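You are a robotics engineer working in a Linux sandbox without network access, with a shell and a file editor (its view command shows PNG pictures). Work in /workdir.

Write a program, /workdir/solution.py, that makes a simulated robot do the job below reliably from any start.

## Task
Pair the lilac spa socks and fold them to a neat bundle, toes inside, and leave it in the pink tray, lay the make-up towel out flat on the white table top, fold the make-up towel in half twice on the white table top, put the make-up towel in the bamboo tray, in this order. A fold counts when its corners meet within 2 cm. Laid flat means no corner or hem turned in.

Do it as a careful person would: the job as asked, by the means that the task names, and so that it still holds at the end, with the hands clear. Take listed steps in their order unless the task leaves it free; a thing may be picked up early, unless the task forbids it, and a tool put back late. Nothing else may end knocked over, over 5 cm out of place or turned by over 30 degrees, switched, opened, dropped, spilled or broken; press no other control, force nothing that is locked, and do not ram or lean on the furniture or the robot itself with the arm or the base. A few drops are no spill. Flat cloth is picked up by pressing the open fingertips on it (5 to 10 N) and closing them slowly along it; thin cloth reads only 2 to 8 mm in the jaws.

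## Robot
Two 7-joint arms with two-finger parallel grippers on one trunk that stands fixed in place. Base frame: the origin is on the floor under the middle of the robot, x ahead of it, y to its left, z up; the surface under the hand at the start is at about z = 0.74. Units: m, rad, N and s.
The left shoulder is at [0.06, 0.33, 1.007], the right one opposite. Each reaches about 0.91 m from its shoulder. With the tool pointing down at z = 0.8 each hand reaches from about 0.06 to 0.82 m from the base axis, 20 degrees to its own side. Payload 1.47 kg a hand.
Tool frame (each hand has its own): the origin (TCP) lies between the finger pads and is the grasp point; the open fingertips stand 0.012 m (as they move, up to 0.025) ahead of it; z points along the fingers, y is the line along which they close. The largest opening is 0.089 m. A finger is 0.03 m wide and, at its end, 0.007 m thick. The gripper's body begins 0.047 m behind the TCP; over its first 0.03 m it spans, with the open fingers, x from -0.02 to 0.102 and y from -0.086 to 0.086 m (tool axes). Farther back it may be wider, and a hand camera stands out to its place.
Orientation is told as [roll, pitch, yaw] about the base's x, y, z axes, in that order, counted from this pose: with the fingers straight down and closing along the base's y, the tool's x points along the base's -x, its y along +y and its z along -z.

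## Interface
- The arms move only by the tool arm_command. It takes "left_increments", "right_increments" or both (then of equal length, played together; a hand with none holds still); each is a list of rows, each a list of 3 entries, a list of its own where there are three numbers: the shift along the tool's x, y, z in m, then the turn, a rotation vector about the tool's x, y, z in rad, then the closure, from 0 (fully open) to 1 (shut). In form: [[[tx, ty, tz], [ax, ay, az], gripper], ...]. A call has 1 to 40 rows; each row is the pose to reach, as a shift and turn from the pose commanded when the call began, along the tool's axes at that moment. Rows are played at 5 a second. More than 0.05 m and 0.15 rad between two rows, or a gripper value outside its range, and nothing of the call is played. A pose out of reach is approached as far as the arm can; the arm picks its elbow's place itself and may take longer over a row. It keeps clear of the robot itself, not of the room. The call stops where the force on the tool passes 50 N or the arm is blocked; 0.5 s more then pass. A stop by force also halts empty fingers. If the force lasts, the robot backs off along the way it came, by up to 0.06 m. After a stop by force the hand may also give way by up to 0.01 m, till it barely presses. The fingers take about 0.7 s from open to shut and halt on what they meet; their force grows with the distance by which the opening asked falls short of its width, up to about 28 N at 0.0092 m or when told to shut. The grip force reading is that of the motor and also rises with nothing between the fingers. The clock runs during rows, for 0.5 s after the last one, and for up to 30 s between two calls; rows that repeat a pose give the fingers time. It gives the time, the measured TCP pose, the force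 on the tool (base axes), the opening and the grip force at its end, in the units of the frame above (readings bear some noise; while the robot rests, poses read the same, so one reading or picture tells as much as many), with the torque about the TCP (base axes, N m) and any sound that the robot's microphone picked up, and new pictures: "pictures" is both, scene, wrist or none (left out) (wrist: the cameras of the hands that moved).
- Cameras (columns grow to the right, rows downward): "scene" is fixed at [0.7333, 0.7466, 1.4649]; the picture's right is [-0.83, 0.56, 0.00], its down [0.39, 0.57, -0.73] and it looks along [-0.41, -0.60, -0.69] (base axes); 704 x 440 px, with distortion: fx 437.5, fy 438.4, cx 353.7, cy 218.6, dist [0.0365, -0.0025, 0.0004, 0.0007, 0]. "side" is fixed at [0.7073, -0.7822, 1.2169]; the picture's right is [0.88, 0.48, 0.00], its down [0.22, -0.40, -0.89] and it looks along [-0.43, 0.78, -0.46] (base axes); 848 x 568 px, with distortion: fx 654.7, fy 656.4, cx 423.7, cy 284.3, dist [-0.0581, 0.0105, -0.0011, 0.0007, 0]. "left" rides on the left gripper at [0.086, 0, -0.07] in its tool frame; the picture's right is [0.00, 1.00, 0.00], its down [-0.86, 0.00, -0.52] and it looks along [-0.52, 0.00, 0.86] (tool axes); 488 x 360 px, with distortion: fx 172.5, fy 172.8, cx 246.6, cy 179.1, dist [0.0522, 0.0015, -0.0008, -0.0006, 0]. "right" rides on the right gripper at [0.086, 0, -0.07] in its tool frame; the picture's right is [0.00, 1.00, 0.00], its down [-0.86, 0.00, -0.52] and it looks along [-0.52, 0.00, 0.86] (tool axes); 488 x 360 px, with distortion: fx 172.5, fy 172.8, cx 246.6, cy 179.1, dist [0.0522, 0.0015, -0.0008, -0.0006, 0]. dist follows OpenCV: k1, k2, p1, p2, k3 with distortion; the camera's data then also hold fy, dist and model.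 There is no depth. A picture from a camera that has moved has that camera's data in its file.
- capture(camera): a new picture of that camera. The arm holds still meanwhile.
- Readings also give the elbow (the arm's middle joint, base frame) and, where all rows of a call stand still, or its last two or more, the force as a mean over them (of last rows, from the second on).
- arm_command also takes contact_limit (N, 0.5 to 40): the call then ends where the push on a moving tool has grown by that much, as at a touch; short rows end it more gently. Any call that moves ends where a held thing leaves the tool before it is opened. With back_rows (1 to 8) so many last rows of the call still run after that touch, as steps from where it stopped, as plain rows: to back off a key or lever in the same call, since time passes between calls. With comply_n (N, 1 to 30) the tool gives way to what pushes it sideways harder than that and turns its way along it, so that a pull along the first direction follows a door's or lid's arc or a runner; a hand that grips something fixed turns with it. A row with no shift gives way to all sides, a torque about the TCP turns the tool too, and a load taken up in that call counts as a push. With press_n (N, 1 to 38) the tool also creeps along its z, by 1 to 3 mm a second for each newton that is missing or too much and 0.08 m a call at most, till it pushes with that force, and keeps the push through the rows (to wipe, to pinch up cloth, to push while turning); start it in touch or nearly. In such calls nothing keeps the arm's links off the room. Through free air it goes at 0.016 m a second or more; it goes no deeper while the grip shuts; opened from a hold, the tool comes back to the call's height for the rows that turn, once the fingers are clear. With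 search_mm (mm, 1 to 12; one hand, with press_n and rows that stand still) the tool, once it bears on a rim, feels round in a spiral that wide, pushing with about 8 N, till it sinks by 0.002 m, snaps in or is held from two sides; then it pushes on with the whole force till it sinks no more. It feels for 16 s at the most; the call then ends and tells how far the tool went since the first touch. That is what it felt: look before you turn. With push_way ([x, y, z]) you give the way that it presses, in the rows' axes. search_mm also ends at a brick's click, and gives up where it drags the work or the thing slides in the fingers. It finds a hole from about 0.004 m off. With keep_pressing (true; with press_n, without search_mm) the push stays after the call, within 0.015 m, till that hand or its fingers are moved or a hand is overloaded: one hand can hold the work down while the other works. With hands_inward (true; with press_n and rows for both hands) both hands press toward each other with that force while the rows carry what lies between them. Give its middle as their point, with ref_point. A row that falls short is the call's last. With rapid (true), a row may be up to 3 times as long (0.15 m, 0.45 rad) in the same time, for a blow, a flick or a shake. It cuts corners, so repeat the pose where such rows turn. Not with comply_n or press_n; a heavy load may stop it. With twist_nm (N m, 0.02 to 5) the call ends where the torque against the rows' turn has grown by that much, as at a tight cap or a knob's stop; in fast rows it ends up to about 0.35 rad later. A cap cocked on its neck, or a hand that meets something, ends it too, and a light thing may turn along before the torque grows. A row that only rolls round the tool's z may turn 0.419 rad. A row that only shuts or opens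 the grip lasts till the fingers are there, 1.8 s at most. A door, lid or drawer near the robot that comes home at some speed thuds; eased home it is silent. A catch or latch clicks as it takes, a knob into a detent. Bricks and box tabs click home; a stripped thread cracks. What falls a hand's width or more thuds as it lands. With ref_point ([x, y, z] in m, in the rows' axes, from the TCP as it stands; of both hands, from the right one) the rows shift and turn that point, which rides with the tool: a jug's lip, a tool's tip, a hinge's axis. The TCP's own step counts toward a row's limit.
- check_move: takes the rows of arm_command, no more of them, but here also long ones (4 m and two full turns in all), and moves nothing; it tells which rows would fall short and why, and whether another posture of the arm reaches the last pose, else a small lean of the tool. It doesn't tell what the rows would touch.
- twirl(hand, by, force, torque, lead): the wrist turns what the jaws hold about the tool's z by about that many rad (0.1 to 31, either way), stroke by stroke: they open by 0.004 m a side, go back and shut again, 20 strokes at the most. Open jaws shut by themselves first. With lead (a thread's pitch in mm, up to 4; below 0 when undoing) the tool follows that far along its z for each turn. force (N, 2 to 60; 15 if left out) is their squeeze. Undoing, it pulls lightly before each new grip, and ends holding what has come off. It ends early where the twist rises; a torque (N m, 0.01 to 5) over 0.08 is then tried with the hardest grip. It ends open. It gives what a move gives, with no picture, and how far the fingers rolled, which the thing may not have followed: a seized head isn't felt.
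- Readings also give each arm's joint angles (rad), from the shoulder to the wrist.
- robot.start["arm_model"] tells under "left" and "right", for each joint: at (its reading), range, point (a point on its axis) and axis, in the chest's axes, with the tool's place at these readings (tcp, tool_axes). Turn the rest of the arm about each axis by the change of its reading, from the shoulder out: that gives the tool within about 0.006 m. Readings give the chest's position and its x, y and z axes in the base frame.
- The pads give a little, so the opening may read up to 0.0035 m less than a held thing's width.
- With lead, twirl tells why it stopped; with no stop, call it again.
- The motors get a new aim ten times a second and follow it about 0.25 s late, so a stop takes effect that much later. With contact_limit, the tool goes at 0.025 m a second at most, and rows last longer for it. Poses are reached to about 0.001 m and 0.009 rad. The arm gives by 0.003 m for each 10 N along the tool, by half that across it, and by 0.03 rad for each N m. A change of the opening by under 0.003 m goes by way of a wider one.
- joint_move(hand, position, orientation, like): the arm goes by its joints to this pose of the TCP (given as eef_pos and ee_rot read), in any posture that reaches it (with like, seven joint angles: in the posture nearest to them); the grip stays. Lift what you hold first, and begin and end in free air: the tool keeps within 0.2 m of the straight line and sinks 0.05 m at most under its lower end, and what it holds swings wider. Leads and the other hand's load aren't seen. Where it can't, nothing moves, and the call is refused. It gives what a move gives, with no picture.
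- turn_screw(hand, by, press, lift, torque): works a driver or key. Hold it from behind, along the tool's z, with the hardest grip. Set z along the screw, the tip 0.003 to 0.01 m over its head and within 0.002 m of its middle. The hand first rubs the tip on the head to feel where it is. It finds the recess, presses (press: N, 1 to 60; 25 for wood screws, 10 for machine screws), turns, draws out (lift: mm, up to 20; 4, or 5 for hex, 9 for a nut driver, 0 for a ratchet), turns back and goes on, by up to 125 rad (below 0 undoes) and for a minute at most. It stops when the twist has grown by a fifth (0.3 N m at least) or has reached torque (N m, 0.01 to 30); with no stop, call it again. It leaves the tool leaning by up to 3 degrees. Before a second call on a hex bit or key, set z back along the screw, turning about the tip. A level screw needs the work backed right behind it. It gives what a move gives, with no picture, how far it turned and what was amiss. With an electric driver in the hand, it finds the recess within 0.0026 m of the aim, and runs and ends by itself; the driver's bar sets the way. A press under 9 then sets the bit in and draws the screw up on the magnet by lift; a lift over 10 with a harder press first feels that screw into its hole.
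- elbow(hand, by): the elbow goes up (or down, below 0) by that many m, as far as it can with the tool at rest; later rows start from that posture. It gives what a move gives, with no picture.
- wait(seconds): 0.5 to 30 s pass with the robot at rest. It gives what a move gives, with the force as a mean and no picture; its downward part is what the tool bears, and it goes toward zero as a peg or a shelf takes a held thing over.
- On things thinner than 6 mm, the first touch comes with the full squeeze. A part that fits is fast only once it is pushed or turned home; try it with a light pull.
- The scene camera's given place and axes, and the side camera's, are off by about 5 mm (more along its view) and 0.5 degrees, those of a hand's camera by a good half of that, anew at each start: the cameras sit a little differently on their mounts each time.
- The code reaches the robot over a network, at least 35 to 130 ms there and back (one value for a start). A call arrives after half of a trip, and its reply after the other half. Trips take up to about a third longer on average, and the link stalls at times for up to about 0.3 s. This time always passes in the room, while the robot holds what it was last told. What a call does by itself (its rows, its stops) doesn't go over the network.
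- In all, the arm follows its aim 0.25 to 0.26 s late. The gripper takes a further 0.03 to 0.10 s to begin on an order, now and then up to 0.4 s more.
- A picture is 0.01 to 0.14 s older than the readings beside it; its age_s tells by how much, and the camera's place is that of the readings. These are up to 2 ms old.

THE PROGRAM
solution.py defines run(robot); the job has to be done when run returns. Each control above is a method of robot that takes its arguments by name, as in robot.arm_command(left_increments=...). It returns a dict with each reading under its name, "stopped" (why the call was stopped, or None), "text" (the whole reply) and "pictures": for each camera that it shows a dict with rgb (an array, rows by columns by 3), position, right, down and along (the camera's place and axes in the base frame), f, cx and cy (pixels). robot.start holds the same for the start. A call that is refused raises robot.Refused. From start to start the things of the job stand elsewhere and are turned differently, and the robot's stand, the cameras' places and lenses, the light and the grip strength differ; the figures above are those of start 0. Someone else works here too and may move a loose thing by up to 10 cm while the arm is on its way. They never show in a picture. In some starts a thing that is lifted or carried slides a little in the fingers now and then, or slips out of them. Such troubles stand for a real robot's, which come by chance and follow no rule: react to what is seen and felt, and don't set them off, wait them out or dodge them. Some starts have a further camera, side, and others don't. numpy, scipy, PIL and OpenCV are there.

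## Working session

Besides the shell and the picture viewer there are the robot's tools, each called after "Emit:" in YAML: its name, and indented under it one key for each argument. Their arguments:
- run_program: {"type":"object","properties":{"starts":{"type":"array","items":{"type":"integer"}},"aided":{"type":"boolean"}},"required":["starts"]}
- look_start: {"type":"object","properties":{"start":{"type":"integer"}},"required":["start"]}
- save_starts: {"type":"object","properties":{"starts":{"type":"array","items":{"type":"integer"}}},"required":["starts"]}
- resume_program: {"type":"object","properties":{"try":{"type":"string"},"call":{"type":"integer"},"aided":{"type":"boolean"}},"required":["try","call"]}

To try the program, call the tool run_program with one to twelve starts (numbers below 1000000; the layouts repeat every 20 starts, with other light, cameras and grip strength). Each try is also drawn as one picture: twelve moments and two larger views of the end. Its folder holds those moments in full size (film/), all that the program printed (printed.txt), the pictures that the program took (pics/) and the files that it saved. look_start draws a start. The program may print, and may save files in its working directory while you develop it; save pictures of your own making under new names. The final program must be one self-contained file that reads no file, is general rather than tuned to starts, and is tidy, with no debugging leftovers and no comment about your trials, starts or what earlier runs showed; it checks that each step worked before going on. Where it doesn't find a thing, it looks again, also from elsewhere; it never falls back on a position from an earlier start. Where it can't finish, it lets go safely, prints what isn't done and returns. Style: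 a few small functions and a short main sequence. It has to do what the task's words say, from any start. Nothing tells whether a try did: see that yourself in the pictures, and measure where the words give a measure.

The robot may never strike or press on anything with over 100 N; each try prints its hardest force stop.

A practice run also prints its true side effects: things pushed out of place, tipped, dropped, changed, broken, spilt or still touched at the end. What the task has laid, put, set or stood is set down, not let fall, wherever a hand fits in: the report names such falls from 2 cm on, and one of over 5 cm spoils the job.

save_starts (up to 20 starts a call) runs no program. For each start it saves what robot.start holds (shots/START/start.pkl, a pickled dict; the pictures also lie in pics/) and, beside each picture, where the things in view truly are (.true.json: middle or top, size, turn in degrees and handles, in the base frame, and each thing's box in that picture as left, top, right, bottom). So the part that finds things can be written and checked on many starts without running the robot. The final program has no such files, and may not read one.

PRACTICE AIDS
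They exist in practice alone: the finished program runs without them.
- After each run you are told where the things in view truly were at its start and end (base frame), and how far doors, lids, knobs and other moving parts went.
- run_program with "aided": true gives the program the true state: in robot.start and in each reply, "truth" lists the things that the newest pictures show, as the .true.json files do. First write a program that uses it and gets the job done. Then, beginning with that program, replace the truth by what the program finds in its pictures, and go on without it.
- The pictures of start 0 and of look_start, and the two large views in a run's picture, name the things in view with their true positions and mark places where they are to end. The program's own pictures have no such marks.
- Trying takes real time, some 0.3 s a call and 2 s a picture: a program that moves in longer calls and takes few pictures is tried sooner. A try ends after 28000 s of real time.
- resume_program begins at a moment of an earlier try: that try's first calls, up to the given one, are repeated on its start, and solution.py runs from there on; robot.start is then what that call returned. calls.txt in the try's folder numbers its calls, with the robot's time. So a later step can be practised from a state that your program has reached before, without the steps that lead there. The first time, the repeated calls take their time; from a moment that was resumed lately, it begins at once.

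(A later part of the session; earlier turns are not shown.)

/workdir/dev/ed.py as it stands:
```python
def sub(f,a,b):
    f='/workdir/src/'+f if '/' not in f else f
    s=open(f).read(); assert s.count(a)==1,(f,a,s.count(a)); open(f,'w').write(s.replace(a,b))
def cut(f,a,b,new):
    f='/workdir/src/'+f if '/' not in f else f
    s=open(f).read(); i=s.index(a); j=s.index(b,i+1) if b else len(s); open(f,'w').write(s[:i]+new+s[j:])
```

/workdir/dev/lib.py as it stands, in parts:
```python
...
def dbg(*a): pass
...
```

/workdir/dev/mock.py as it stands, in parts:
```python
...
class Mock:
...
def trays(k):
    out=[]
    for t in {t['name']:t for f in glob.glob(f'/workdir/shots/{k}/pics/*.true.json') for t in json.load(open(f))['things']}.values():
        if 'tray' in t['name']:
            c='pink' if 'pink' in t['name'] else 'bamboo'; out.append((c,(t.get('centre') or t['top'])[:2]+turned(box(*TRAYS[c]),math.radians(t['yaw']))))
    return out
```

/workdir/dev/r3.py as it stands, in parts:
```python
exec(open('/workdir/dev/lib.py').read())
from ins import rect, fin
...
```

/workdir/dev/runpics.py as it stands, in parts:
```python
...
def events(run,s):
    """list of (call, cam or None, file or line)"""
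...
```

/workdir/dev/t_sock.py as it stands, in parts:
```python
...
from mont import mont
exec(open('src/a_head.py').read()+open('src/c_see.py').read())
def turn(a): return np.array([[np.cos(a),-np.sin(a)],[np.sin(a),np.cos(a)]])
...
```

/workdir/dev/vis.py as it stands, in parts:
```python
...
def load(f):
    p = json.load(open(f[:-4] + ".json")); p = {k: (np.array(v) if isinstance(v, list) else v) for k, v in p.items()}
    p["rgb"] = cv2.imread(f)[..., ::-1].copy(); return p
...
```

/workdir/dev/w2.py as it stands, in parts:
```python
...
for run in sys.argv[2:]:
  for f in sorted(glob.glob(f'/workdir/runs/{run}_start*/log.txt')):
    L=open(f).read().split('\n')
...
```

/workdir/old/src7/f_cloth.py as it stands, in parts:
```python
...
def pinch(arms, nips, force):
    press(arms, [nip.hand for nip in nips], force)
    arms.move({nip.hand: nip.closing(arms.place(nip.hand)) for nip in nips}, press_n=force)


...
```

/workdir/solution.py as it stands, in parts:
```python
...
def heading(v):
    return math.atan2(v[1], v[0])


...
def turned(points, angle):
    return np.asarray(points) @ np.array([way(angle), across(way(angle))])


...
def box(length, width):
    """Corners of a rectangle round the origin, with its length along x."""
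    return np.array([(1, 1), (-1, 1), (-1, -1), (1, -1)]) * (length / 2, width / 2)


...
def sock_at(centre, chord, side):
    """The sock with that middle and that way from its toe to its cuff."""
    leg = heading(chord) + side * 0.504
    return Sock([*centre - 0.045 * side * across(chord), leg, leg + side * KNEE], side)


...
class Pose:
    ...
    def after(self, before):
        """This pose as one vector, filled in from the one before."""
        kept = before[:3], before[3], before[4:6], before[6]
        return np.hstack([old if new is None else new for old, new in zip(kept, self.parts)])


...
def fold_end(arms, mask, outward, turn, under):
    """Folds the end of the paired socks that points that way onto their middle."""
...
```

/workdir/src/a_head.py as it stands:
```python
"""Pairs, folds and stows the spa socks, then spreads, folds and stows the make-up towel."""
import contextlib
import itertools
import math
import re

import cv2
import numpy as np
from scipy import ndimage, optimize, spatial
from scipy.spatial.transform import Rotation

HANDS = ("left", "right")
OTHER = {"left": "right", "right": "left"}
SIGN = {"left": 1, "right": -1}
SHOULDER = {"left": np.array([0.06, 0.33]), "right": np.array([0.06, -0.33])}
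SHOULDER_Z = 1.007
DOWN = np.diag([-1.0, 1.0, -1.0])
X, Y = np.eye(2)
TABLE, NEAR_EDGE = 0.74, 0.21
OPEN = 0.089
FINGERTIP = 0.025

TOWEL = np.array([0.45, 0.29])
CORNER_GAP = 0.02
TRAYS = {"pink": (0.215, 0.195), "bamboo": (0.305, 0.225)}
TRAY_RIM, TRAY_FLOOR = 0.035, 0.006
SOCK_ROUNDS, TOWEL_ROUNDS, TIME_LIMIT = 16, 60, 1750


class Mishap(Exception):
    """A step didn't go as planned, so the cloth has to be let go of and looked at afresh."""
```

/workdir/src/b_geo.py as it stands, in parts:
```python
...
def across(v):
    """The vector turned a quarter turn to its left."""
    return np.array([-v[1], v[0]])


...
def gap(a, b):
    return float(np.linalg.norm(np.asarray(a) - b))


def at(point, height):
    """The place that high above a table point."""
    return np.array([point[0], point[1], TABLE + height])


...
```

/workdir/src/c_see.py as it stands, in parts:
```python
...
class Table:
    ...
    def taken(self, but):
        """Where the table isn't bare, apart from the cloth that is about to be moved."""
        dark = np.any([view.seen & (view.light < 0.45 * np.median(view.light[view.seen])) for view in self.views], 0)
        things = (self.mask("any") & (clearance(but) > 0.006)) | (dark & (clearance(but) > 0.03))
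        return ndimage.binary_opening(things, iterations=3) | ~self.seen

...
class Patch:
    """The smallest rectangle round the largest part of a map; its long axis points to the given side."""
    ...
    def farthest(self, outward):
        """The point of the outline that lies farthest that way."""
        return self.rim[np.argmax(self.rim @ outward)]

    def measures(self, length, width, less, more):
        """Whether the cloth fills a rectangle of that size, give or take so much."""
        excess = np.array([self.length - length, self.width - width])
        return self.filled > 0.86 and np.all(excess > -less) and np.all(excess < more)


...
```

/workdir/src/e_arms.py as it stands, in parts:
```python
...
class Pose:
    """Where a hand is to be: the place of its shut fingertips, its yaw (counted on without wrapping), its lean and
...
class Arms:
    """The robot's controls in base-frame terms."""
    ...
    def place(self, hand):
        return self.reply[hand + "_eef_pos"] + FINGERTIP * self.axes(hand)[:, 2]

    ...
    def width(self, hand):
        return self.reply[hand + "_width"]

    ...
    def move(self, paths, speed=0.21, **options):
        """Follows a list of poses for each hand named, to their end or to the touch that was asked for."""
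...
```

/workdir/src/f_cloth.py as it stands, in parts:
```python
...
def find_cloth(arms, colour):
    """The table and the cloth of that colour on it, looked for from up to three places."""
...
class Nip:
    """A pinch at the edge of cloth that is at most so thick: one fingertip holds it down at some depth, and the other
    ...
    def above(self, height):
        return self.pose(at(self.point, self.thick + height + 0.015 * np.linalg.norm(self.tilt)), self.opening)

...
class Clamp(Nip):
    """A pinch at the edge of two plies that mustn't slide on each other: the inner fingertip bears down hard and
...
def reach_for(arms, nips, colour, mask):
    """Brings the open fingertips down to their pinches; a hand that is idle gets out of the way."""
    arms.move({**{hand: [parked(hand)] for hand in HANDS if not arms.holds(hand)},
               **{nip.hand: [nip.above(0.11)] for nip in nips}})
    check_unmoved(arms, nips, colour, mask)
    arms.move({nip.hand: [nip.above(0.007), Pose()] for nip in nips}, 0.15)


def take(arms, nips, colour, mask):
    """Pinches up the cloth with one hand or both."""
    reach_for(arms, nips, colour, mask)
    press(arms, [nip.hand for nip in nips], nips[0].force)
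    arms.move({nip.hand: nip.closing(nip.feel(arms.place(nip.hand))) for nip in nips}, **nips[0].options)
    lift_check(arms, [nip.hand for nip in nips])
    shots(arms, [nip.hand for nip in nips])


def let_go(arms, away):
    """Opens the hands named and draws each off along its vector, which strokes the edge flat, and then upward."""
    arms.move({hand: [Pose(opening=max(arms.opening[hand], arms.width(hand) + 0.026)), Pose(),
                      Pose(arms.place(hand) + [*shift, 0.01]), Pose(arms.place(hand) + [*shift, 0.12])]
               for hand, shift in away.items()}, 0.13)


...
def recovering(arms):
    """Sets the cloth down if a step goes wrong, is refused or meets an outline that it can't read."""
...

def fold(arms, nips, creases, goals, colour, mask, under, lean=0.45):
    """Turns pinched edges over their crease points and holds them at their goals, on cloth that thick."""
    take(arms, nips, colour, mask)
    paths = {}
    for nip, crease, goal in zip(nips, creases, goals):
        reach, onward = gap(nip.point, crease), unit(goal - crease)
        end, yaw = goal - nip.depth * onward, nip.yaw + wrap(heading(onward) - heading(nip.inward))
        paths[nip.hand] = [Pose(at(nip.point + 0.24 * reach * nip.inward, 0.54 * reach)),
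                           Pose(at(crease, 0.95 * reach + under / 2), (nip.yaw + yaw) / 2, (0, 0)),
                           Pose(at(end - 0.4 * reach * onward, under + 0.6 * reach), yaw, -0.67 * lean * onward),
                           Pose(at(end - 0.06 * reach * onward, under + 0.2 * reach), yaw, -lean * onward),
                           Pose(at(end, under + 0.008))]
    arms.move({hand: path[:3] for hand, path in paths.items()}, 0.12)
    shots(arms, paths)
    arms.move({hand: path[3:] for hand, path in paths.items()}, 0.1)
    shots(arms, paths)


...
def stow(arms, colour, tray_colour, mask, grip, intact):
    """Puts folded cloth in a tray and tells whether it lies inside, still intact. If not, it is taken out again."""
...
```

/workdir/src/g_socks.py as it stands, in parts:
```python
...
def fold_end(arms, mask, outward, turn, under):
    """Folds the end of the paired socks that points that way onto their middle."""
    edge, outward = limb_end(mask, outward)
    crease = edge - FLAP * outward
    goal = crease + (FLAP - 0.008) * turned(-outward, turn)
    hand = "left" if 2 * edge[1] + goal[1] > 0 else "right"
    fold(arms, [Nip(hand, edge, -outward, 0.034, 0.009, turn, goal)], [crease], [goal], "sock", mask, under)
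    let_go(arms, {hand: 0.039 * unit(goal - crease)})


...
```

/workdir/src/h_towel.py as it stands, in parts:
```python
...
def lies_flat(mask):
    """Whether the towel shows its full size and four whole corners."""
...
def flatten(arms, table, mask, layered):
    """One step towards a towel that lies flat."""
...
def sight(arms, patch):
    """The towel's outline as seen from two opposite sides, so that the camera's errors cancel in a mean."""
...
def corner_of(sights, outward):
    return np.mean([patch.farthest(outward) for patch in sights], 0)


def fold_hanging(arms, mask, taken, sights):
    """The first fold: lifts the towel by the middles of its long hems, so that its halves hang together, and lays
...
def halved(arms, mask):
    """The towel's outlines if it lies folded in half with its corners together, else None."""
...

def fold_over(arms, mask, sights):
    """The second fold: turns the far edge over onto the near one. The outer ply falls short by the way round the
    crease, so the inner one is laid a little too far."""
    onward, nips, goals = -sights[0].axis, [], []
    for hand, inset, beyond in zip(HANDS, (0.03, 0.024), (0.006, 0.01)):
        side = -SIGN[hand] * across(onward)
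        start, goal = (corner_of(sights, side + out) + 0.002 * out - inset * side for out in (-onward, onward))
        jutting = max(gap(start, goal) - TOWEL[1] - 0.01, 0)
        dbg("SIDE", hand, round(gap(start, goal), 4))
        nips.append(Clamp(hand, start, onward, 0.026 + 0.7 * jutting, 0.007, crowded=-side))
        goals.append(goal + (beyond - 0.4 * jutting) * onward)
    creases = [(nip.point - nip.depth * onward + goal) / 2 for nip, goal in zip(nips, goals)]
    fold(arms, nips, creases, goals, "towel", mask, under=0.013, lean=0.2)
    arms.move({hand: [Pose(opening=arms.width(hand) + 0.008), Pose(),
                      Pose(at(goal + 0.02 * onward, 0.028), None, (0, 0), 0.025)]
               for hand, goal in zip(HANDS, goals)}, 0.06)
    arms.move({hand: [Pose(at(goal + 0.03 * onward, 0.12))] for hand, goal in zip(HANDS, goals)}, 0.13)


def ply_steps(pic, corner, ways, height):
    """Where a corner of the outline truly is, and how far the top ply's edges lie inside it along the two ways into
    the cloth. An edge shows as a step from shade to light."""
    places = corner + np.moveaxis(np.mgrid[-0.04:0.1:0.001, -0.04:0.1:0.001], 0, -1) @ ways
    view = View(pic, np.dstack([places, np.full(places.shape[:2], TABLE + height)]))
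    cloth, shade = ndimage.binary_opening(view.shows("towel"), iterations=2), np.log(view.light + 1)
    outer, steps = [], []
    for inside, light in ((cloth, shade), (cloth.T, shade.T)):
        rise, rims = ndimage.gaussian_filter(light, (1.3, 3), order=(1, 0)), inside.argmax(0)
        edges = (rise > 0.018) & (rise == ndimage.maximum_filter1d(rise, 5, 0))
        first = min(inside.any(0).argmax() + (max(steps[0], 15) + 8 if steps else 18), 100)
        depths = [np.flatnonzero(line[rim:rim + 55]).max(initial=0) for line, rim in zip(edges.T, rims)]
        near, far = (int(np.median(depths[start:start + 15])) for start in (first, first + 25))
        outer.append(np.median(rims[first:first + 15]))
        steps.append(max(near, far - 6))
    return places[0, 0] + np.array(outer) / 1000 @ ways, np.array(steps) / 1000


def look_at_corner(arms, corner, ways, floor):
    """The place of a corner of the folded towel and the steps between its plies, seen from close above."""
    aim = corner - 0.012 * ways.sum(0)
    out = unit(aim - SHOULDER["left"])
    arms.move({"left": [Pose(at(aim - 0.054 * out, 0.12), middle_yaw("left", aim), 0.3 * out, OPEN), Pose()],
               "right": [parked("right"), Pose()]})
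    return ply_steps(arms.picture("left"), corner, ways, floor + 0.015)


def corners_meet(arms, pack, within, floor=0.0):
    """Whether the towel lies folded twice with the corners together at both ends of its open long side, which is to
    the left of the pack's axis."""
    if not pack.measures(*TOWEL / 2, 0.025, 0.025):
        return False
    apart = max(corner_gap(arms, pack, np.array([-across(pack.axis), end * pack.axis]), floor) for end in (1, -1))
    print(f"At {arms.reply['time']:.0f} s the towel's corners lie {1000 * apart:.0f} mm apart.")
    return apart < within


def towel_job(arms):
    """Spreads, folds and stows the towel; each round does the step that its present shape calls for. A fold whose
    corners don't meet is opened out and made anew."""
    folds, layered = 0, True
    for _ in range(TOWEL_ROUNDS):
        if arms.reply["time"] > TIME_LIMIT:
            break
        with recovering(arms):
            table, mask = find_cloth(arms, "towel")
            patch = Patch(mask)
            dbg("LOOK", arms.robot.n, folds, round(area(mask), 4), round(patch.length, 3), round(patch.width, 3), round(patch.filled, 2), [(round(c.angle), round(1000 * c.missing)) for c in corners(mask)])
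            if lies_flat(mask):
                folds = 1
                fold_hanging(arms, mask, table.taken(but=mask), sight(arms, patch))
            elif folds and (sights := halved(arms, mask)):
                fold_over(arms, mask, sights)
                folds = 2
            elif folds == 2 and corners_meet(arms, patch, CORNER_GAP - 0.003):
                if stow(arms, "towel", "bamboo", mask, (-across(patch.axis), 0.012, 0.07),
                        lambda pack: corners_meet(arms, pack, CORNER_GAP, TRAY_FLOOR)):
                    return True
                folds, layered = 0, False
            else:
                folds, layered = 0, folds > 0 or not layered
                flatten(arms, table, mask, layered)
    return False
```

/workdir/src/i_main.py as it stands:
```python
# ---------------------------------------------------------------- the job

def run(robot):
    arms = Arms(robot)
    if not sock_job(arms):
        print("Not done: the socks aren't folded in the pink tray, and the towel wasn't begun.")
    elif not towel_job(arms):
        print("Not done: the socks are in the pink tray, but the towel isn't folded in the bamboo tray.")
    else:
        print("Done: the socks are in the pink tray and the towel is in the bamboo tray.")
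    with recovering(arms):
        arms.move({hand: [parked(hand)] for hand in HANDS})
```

View /workdir/dev/a.png

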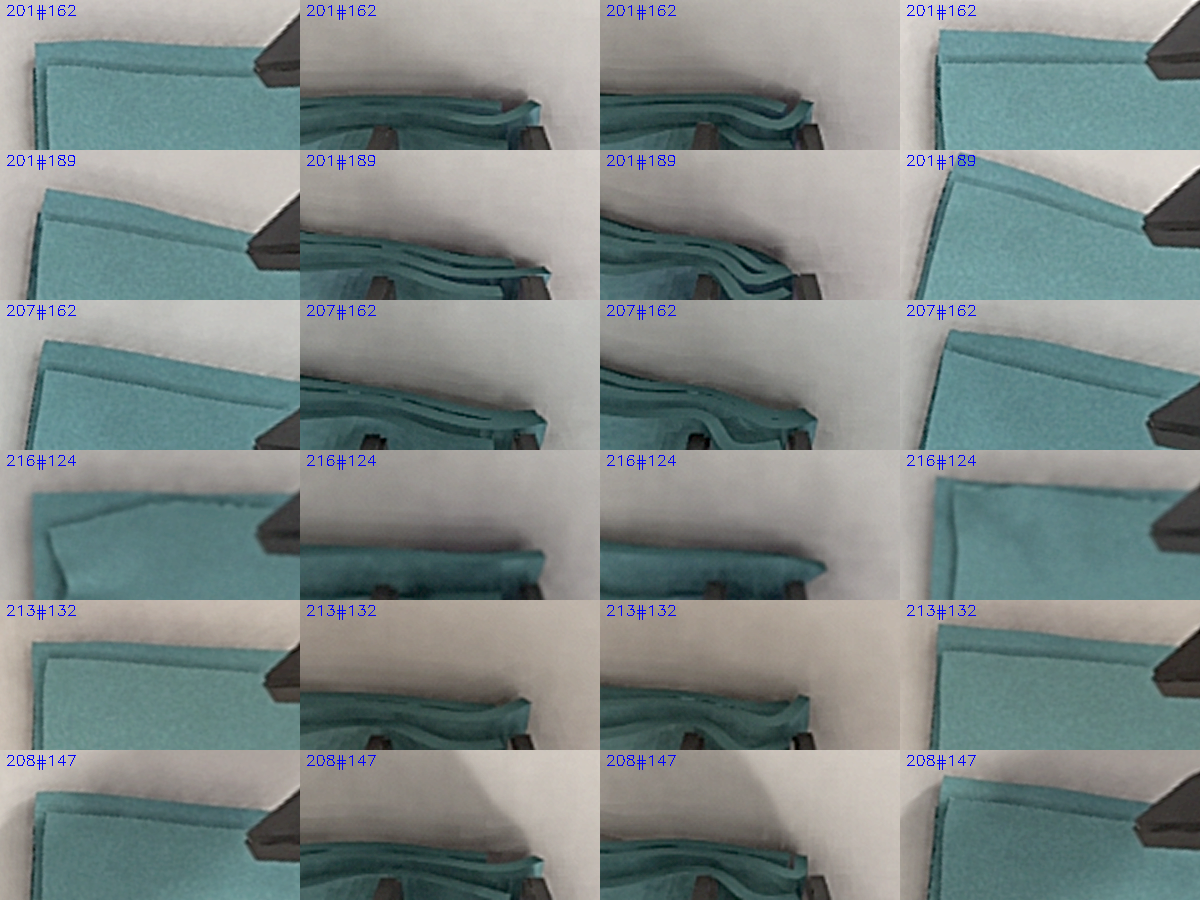

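```bash
cd /workdir; python - <<'EOF'
import glob,re
rows=[]
for d in sorted(glob.glob('runs/02[013]_start*')):
    L=open(d+'/log.txt').read().split('\n')
    for i,l in enumerate(L):
        if l.startswith('SIDE right'):
            ws=[]; res=None; look=None; on=False
            for m in L[i+1:]:
                if m.startswith('THICK'): on=True
                if on and ' arm ' in m and len(ws)<3 and ' R p' in m: ws.append(re.findall(r'w=([\d.]+) g=([\d.]+)',m)[-1])
                if m.startswith('LOOK'):
                    if look: break
                    look=m.split()[4:7]
                if m.startswith('STEPS'): res=eval(m[6:])[0]; break
            if look: rows.append((res[0] if res else 1,d[5:8],d[-3:],l.split()[2],ws,look,res))
for r in sorted(rows,key=lambda r:r[0]): print(*r[1:4],' '.join(f"{float(w)*1000:.1f}/{float(g):.0f}" for w,g in r[4]),*r[5][1:2],r[6])
EOF
```

```text
021 205 0.3132 7.9/11 7.9/11 7.5/11 0.16 [0.0, 0.006]
023 204 0.3086 6.7/15 6.1/13 6.1/13 0.162 [0.007, 0.003]
021 200 0.3202 8.2/13 4.8/21 4.4/21 0.162 [0.008, 0.011]
021 211 0.2979 7.1/14 5.7/12 5.7/11 0.156 [0.008, 0.006]
023 211 0.3005 7.5/19 6.2/17 6.0/16 0.154 [0.008, 0.006]
020 181 0.3029 6.2/20 5.6/19 5.3/19 0.162 [0.009, 0.007]
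020 186 0.3102 7.1/10 6.5/8 6.1/8 0.148 [0.009, 0.004]
023 213 0.3018 6.9/17 5.2/28 4.9/28 0.158 [0.009, 0.006]
021 207 0.3092 6.5/21 5.5/19 5.1/18 0.157 [0.01, 0.006]
021 216 0.3003 7.0/16 5.1/27 5.1/26 0.159 [0.01, 0.006]
020 189 0.311 7.3/14 6.8/12 6.8/11 0.158 [0.011, 0.004]
020 180 0.3132 6.4/16 5.9/13 4.9/27 0.162 [0.012, 0.011]
021 203 0.3038 6.8/19 6.5/18 6.0/17 0.163 [0.012, 0.013]
023 208 0.3 6.9/18 5.8/15 5.3/28 0.159 [0.012, 0.005]
020 194 0.2982 7.1/16 4.7/28 4.7/28 0.162 [0.013, 0.007]
021 210 0.2967 8.0/6 7.1/5 7.1/4 0.161 [0.013, 0.002]
023 218 0.3186 7.3/14 6.7/12 6.0/10 0.154 [0.013, 0.017]
020 189 0.3017 23.3/1 4.9/28 4.4/28 0.157 [0.014, 0.0]
023 205 0.2994 7.6/14 5.7/10 4.9/22 0.157 [0.014, 0.007]
020 192 0.3078 8.0/16 3.8/27 3.5/27 0.156 [0.015, 0.0]
021 204 0.3095 6.7/14 6.4/13 4.7/27 0.163 [0.015, 0.013]
023 201 0.3015 7.0/19 5.2/29 4.7/28 0.161 [0.015, 0.008]
020 180 0.3074 4.7/28 4.7/28 4.7/28 0.164 [0.018, 0.0]
021 207 0.3014 4.7/28 4.6/28 4.3/28 0.155 [0.018, 0.011]
020 194 0.298 7.7/19 4.2/27 3.2/28 0.156 [0.02, 0.007]
020 183 0.3012 6.9/18 5.3/28 4.9/28 0.162 [0.021, 0.001]
021 201 0.3049 5.1/28 5.0/28 5.0/28 0.161 [0.021, 0.003]
021 204 0.3016 7.7/23 5.3/17 4.2/28 0.162 [0.021, 0.0]
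021 218 0.3277 7.3/12 4.6/4 2.3/28 0.157 [0.021, 0.007]
023 207 0.3064 6.7/25 4.9/20 4.1/16 0.156 [0.021, 0.005]
023 216 0.3088 6.0/15 5.1/26 5.1/27 0.159 [0.021, 0.013]
020 182 0.3083 4.9/28 4.9/28 3.9/28 0.162 [0.022, 0.012]
020 197 0.2994 5.2/24 4.8/25 4.8/25 0.163 [0.022, 0.006]
020 199 0.2965 7.7/16 6.1/12 3.8/28 0.158 [0.022, 0.0]
021 208 0.3184 6.4/17 4.5/28 3.5/28 0.163 [0.022, 0.012]
021 213 0.2992 7.9/16 4.9/28 4.3/28 0.16 [0.022, 0.002]
020 182 0.2995 7.3/16 4.4/28 3.7/28 0.16 [0.023, 0.007]
020 192 0.3107 6.6/17 4.6/27 3.7/27 0.163 [0.023, 0.012]
020 195 0.2953 6.1/13 5.9/12 4.5/28 0.156 [0.031, 0.011]
020 182 0.3089 4.9/28 4.9/28 3.9/28 0.234 None
020 190 0.2949 3.2/28 2.8/27 2.8/29 0.172 None
021 208 0.2994 4.2/6 3.9/5 3.9/5 0.178 None
021 210 0.2995 4.4/8 3.5/7 3.5/6 0.181 None
021 218 0.3114 3.3/19 3.3/19 3.3/18 0.175 None
023 203 0.2988 7.5/21 5.2/28 4.5/28 0.174 None
```

```bash
cd /workdir; cat > /tmp/e.py <<'EOF'
exec(open('/workdir/dev/ed.py').read())
sub('a_head.py','import re\n','import re\nimport time\n')
sub('a_head.py','SOCK_ROUNDS, TOWEL_ROUNDS, TIME_LIMIT = 16, 60, 1750','SOCK_ROUNDS, TOWEL_ROUNDS, TIME_LIMIT = 16, 120, 8000')
sub('a_head.py','CORNER_GAP = 0.02','CORNER_GAP = 0.019')
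sub('f_cloth.py','''def take(arms, nips, colour, mask):
    """Pinches up the cloth with one hand or both."""
    reach_for(arms, nips, colour, mask)
''','''def pinch(arms, nips):
    """Presses the open fingertips on the cloth, shuts them and checks their hold."""
''')
sub('f_cloth.py','''def let_go(arms, away)''','''def take(arms, nips, colour, mask):
    """Pinches up the cloth with one hand or both."""
    reach_for(arms, nips, colour, mask)
    pinch(arms, nips)


def let_go(arms, away)''')
sub('f_cloth.py','''def fold(arms, nips, creases, goals, colour, mask, under, lean=0.45):
    """Turns pinched edges over their crease points and holds them at their goals, on cloth that thick."""
    take(arms, nips, colour, mask)
''','''def fold(arms, nips, creases, goals, under, lean=0.45):
    """Turns pinched edges over their crease points and holds them at their goals, on cloth that thick."""
''')
sub('g_socks.py','''    fold(arms, [Nip(hand, edge, -outward, 0.034, 0.009, turn, goal)], [crease], [goal], "sock", mask, under)
''','''    nips = [Nip(hand, edge, -outward, 0.034, 0.009, turn, goal)]
    take(arms, nips, "sock", mask)
    fold(arms, nips, [crease], [goal], under)
''')
cut('h_towel.py','def fold_over','def ply_steps','''def fold_over(arms, mask, sights, regrips):
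    """The second fold: turns the far edge over onto the near one, and tells whether it did. The lower ply has the
    longer way and slips from a thin pinch at the loose corner, so such a pinch is given up a few times."""
    onward, nips, goals = -sights[0].axis, [], []
    depths = 0.026, (0.026, 0.03, 0.024, 0.033)[regrips % 4]
    for hand, depth, inset, beyond in zip(HANDS, depths, (0.03, 0.022), (0.006, 0.009)):
        side = -SIGN[hand] * across(onward)
        start, goal = (corner_of(sights, side + out) + 0.002 * out - inset * side for out in (-onward, onward))
        jutting = max(gap(start, goal) - TOWEL[1] - 0.01, 0)
        dbg("SIDE", hand, round(gap(start, goal), 4))
        nips.append(Clamp(hand, start, onward, depth + 0.7 * jutting, 0.007, crowded=-side))
        goals.append(goal + (beyond - 0.4 * jutting) * onward)
    take(arms, nips, "towel", mask)
    if arms.width("right") < 0.00535 and regrips < 3:
        let_go(arms, {hand: -0.03 * onward for hand in HANDS})
        return False
    creases = [(nip.point - nip.depth * onward + goal) / 2 for nip, goal in zip(nips, goals)]
    fold(arms, nips, creases, goals, under=0.013, lean=0.2)
    arms.move({hand: [Pose(opening=arms.width(hand) + 0.008), Pose(),
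                      Pose(at(goal + 0.02 * onward, 0.028), None, (0, 0), 0.025)]
               for hand, goal in zip(HANDS, goals)}, 0.06)
    arms.move({hand: [Pose(at(goal + 0.03 * onward, 0.12))] for hand, goal in zip(HANDS, goals)}, 0.13)
    return True


''')
cut('h_towel.py','def corners_meet',None,'''def draw_top_ply(arms, corner, ways, steps, floor):
    """Pinches the top ply's edge, with the outer fingertip on the ply that juts out under it, and lays it taut."""
    nip = Nip("left", corner + (steps + [0.007, 0.018]) @ ways, ways[0], 0.018, 0.003)
    arms.move({"left": [nip.above(floor + 0.06), nip.above(floor + 0.019)]})
    pinch(arms, [nip])
    start, pull = arms.place("left"), -0.75 * steps @ ways
    arms.move({"left": [Pose(start + [*pull / 2, 0.025]), Pose(start + [*pull, 0])]}, 0.05)
    let_go(arms, {"left": -0.025 * ways[0]})


def corners_meet(arms, pack, floor=0.0):
    """Whether the towel lies folded twice with its four corners together, if need be after a tug at the top ply. The
    pack's axis points away from these corners and has them on its left."""
    if not pack.measures(*TOWEL / 2, 0.025, 0.024):
        return False
    ways = np.array([-across(pack.axis), pack.axis])
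    corner, steps = look_at_corner(arms, pack.farthest(-ways.sum(0)), ways, floor)
    if math.hypot(*steps) > CORNER_GAP and 0.011 < steps[0] < 0.04:
        with contextlib.suppress(Mishap):
            draw_top_ply(arms, corner, ways, steps, floor)
        steps = look_at_corner(arms, corner, ways, floor)[1]
    print(f"At {arms.reply['time']:.0f} s the towel's corners lie {1000 * math.hypot(*steps):.0f} mm apart.")
    return math.hypot(*steps) <= CORNER_GAP


def stow_towel(arms):
    """Takes the folded towel to its tray by its open long side and tells whether its corners still meet there."""
    mask = find_cloth(arms, "towel")[1]
    return stow(arms, "towel", "bamboo", mask, (-across(Patch(mask).axis), 0.012, 0.07),
                lambda pack: corners_meet(arms, pack, TRAY_FLOOR))


def towel_job(arms, deadline):
    """Spreads, folds and stows the towel; each round does the step that its present shape calls for. A fold whose
    corners don't meet is opened out and made anew."""
    folds, regrips, layered = 0, 0, True
    for _ in range(TOWEL_ROUNDS):
        if time.time() > deadline:
            break
        with recovering(arms):
            table, mask = find_cloth(arms, "towel")
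            if lies_flat(mask):
                folds, regrips = 1, 0
                fold_hanging(arms, mask, table.taken(but=mask), sight(arms, Patch(mask)))
            elif folds and (sights := halved(arms, mask)):
                folds, regrips = 1 + fold_over(arms, mask, sights, regrips), regrips + 1
            elif folds == 2 and corners_meet(arms, Patch(mask)):
                if stow_towel(arms):
                    return True
                folds, layered = 0, False
            else:
                folds, layered = 0, folds > 0 or not layered
                flatten(arms, table, mask, layered)
    return False


''')
sub('i_main.py','arms = Arms(robot)','arms, deadline = Arms(robot), time.time() + TIME_LIMIT')
sub('i_main.py','towel_job(arms)','towel_job(arms, deadline)')
sub('h_towel.py','-0.04:0.1:0.001, -0.04:0.1:0.001','-0.04:0.13:0.001, -0.04:0.13:0.001')
sub('h_towel.py','''line[rim:rim + 55]).max(initial=0) for''','''line[rim:rim + 75]).max(initial=0) for''')
sub('h_towel.py','if steps else 18), 100)','if steps else 18), 130)')
EOF
python /tmp/e.py; python dev/final.py
cat > dev/r4.py <<'EOF'
exec(open('/workdir/dev/lib.py').read())
from runpics import events
import inspect
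src=open('/workdir/src/h_towel.py').read(); src=src[src.index('def ply_steps'):src.index('def look_at_corner')]
exec(src.replace('def ply_steps','def old_steps').replace('rim + 75','rim + 55'))
n=0
for run in ('021','023'):
  for d in sorted(glob.glob(f'/workdir/runs/{run}_start*')):
    for k,c,l in events(run,d[-3:]):
        if c=='left': last=l
        elif not c and l.startswith('STEPS'):
            st,centre,pt,inw,fl=eval(l[6:]); w=np.array([inw,across(inw)]); p=load(last); n+=1
            a,b=old_steps(p,np.array(pt),w,fl+0.015)[1],ply_steps(p,np.array(pt),w,fl+0.015)[1]
            if gap(a,b)>0.0015: print(run,d[-3:],k,a,b,fl)
print(n)
EOF
python dev/r4.py
```

```text
unused globals {'run'}
1385 lines
023 216 115 [0.021 0.013] [0.068 0.014] 0.0
110
```

```bash
cd /workdir; cat > /tmp/e.py <<'EOF'
exec(open('/workdir/dev/ed.py').read())
sub('h_towel.py','''                folds, regrips = 1 + fold_over(arms, mask, sights, regrips), regrips + 1
''','''                folds = 2 if fold_over(arms, mask, sights, regrips) else 1
                regrips += 1
''')
sub('h_towel.py','''    if arms.width("right") < 0.00535 and regrips < 3:
''','''    if arms.width("right") < 0.00535 and regrips < 3:
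        print(f"At {arms.reply['time']:.0f} s the towel is gripped anew, as the pinch is too thin.")
''')
EOF
python /tmp/e.py; python dev/final.py; cat > dev/t4.py <<'EOF'
exec(open('/workdir/dev/mock.py').read())
exec(open('/workdir/solution.py').read())
def setp(*p): m.polys=trays(k)+list(p)
def wrapf(name,after):
    real=globals()[name]
    def f(*a,**kw):
        r=real(*a,**kw); print(name,round(m.t)); r is False or after(*a); return r
    globals()[name]=f
wrapf('fold_hanging',lambda *a:setp(('towel',np.array([0.495,-0.03])+turned(box(0.23,0.305),1.55))))
wrapf('fold_over',lambda *a:setp(('towel',np.array([0.41,-0.02])+turned(box(0.23,0.155),1.55))))
wrapf('lay_in_tray',lambda arms,tray,*a:setp(('towel',tray.centre+turned(box(0.228,0.155),heading(tray.axis)))))
wrapf('draw_top_ply',lambda *a:0)
ps=ply_steps; cyc=itertools.cycle([0.022,0.01])
def ply_steps(*a): return ps(*a)[0],np.array([next(cyc),0.006])
k=3; m=Mock(k); s=sock_at(np.array([0.5,0]),Y,1); setp(('sock',s.shape)); A=Arms(m); T,mask=find_cloth(A,'sock'); fold_end(A,mask,s.foot,0.44,0.01); print('sock fold ok')
sock_job=lambda arms:True
for k,w in ((3,0.005),(19,0.008)):
    m=Mock(k,k==19); m.w=w
    setp(('towel',np.array([0.5,-0.1])+turned(box(0.45,0.29),1.55)))
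    run(m)
EOF
python dev/t4.py; cp solution.py old/final_C.py; cp -r src old/src13; grep -nE "dbg|shots|dev_|START" solution.py
```

```text
unused globals {'run'}
1387 lines
sock fold ok
fold_hanging 40
At 0 s the towel is gripped anew, as the pinch is too thin.
fold_over 67
At 0 s the towel is gripped anew, as the pinch is too thin.
fold_over 94
At 0 s the towel is gripped anew, as the pinch is too thin.
fold_over 122
fold_over 155
draw_top_ply 173
At 0 s the towel's corners lie 12 mm apart.
lay_in_tray 203
draw_top_ply 221
At 0 s the towel's corners lie 12 mm apart.
Done: the socks are in the pink tray and the towel is in the bamboo tray.
fold_hanging 40
fold_over 72
draw_top_ply 91
At 0 s the towel's corners lie 12 mm apart.
lay_in_tray 126
draw_top_ply 141
At 0 s the towel's corners lie 12 mm apart.
Done: the socks are in the pink tray and the towel is in the bamboo tray.
```

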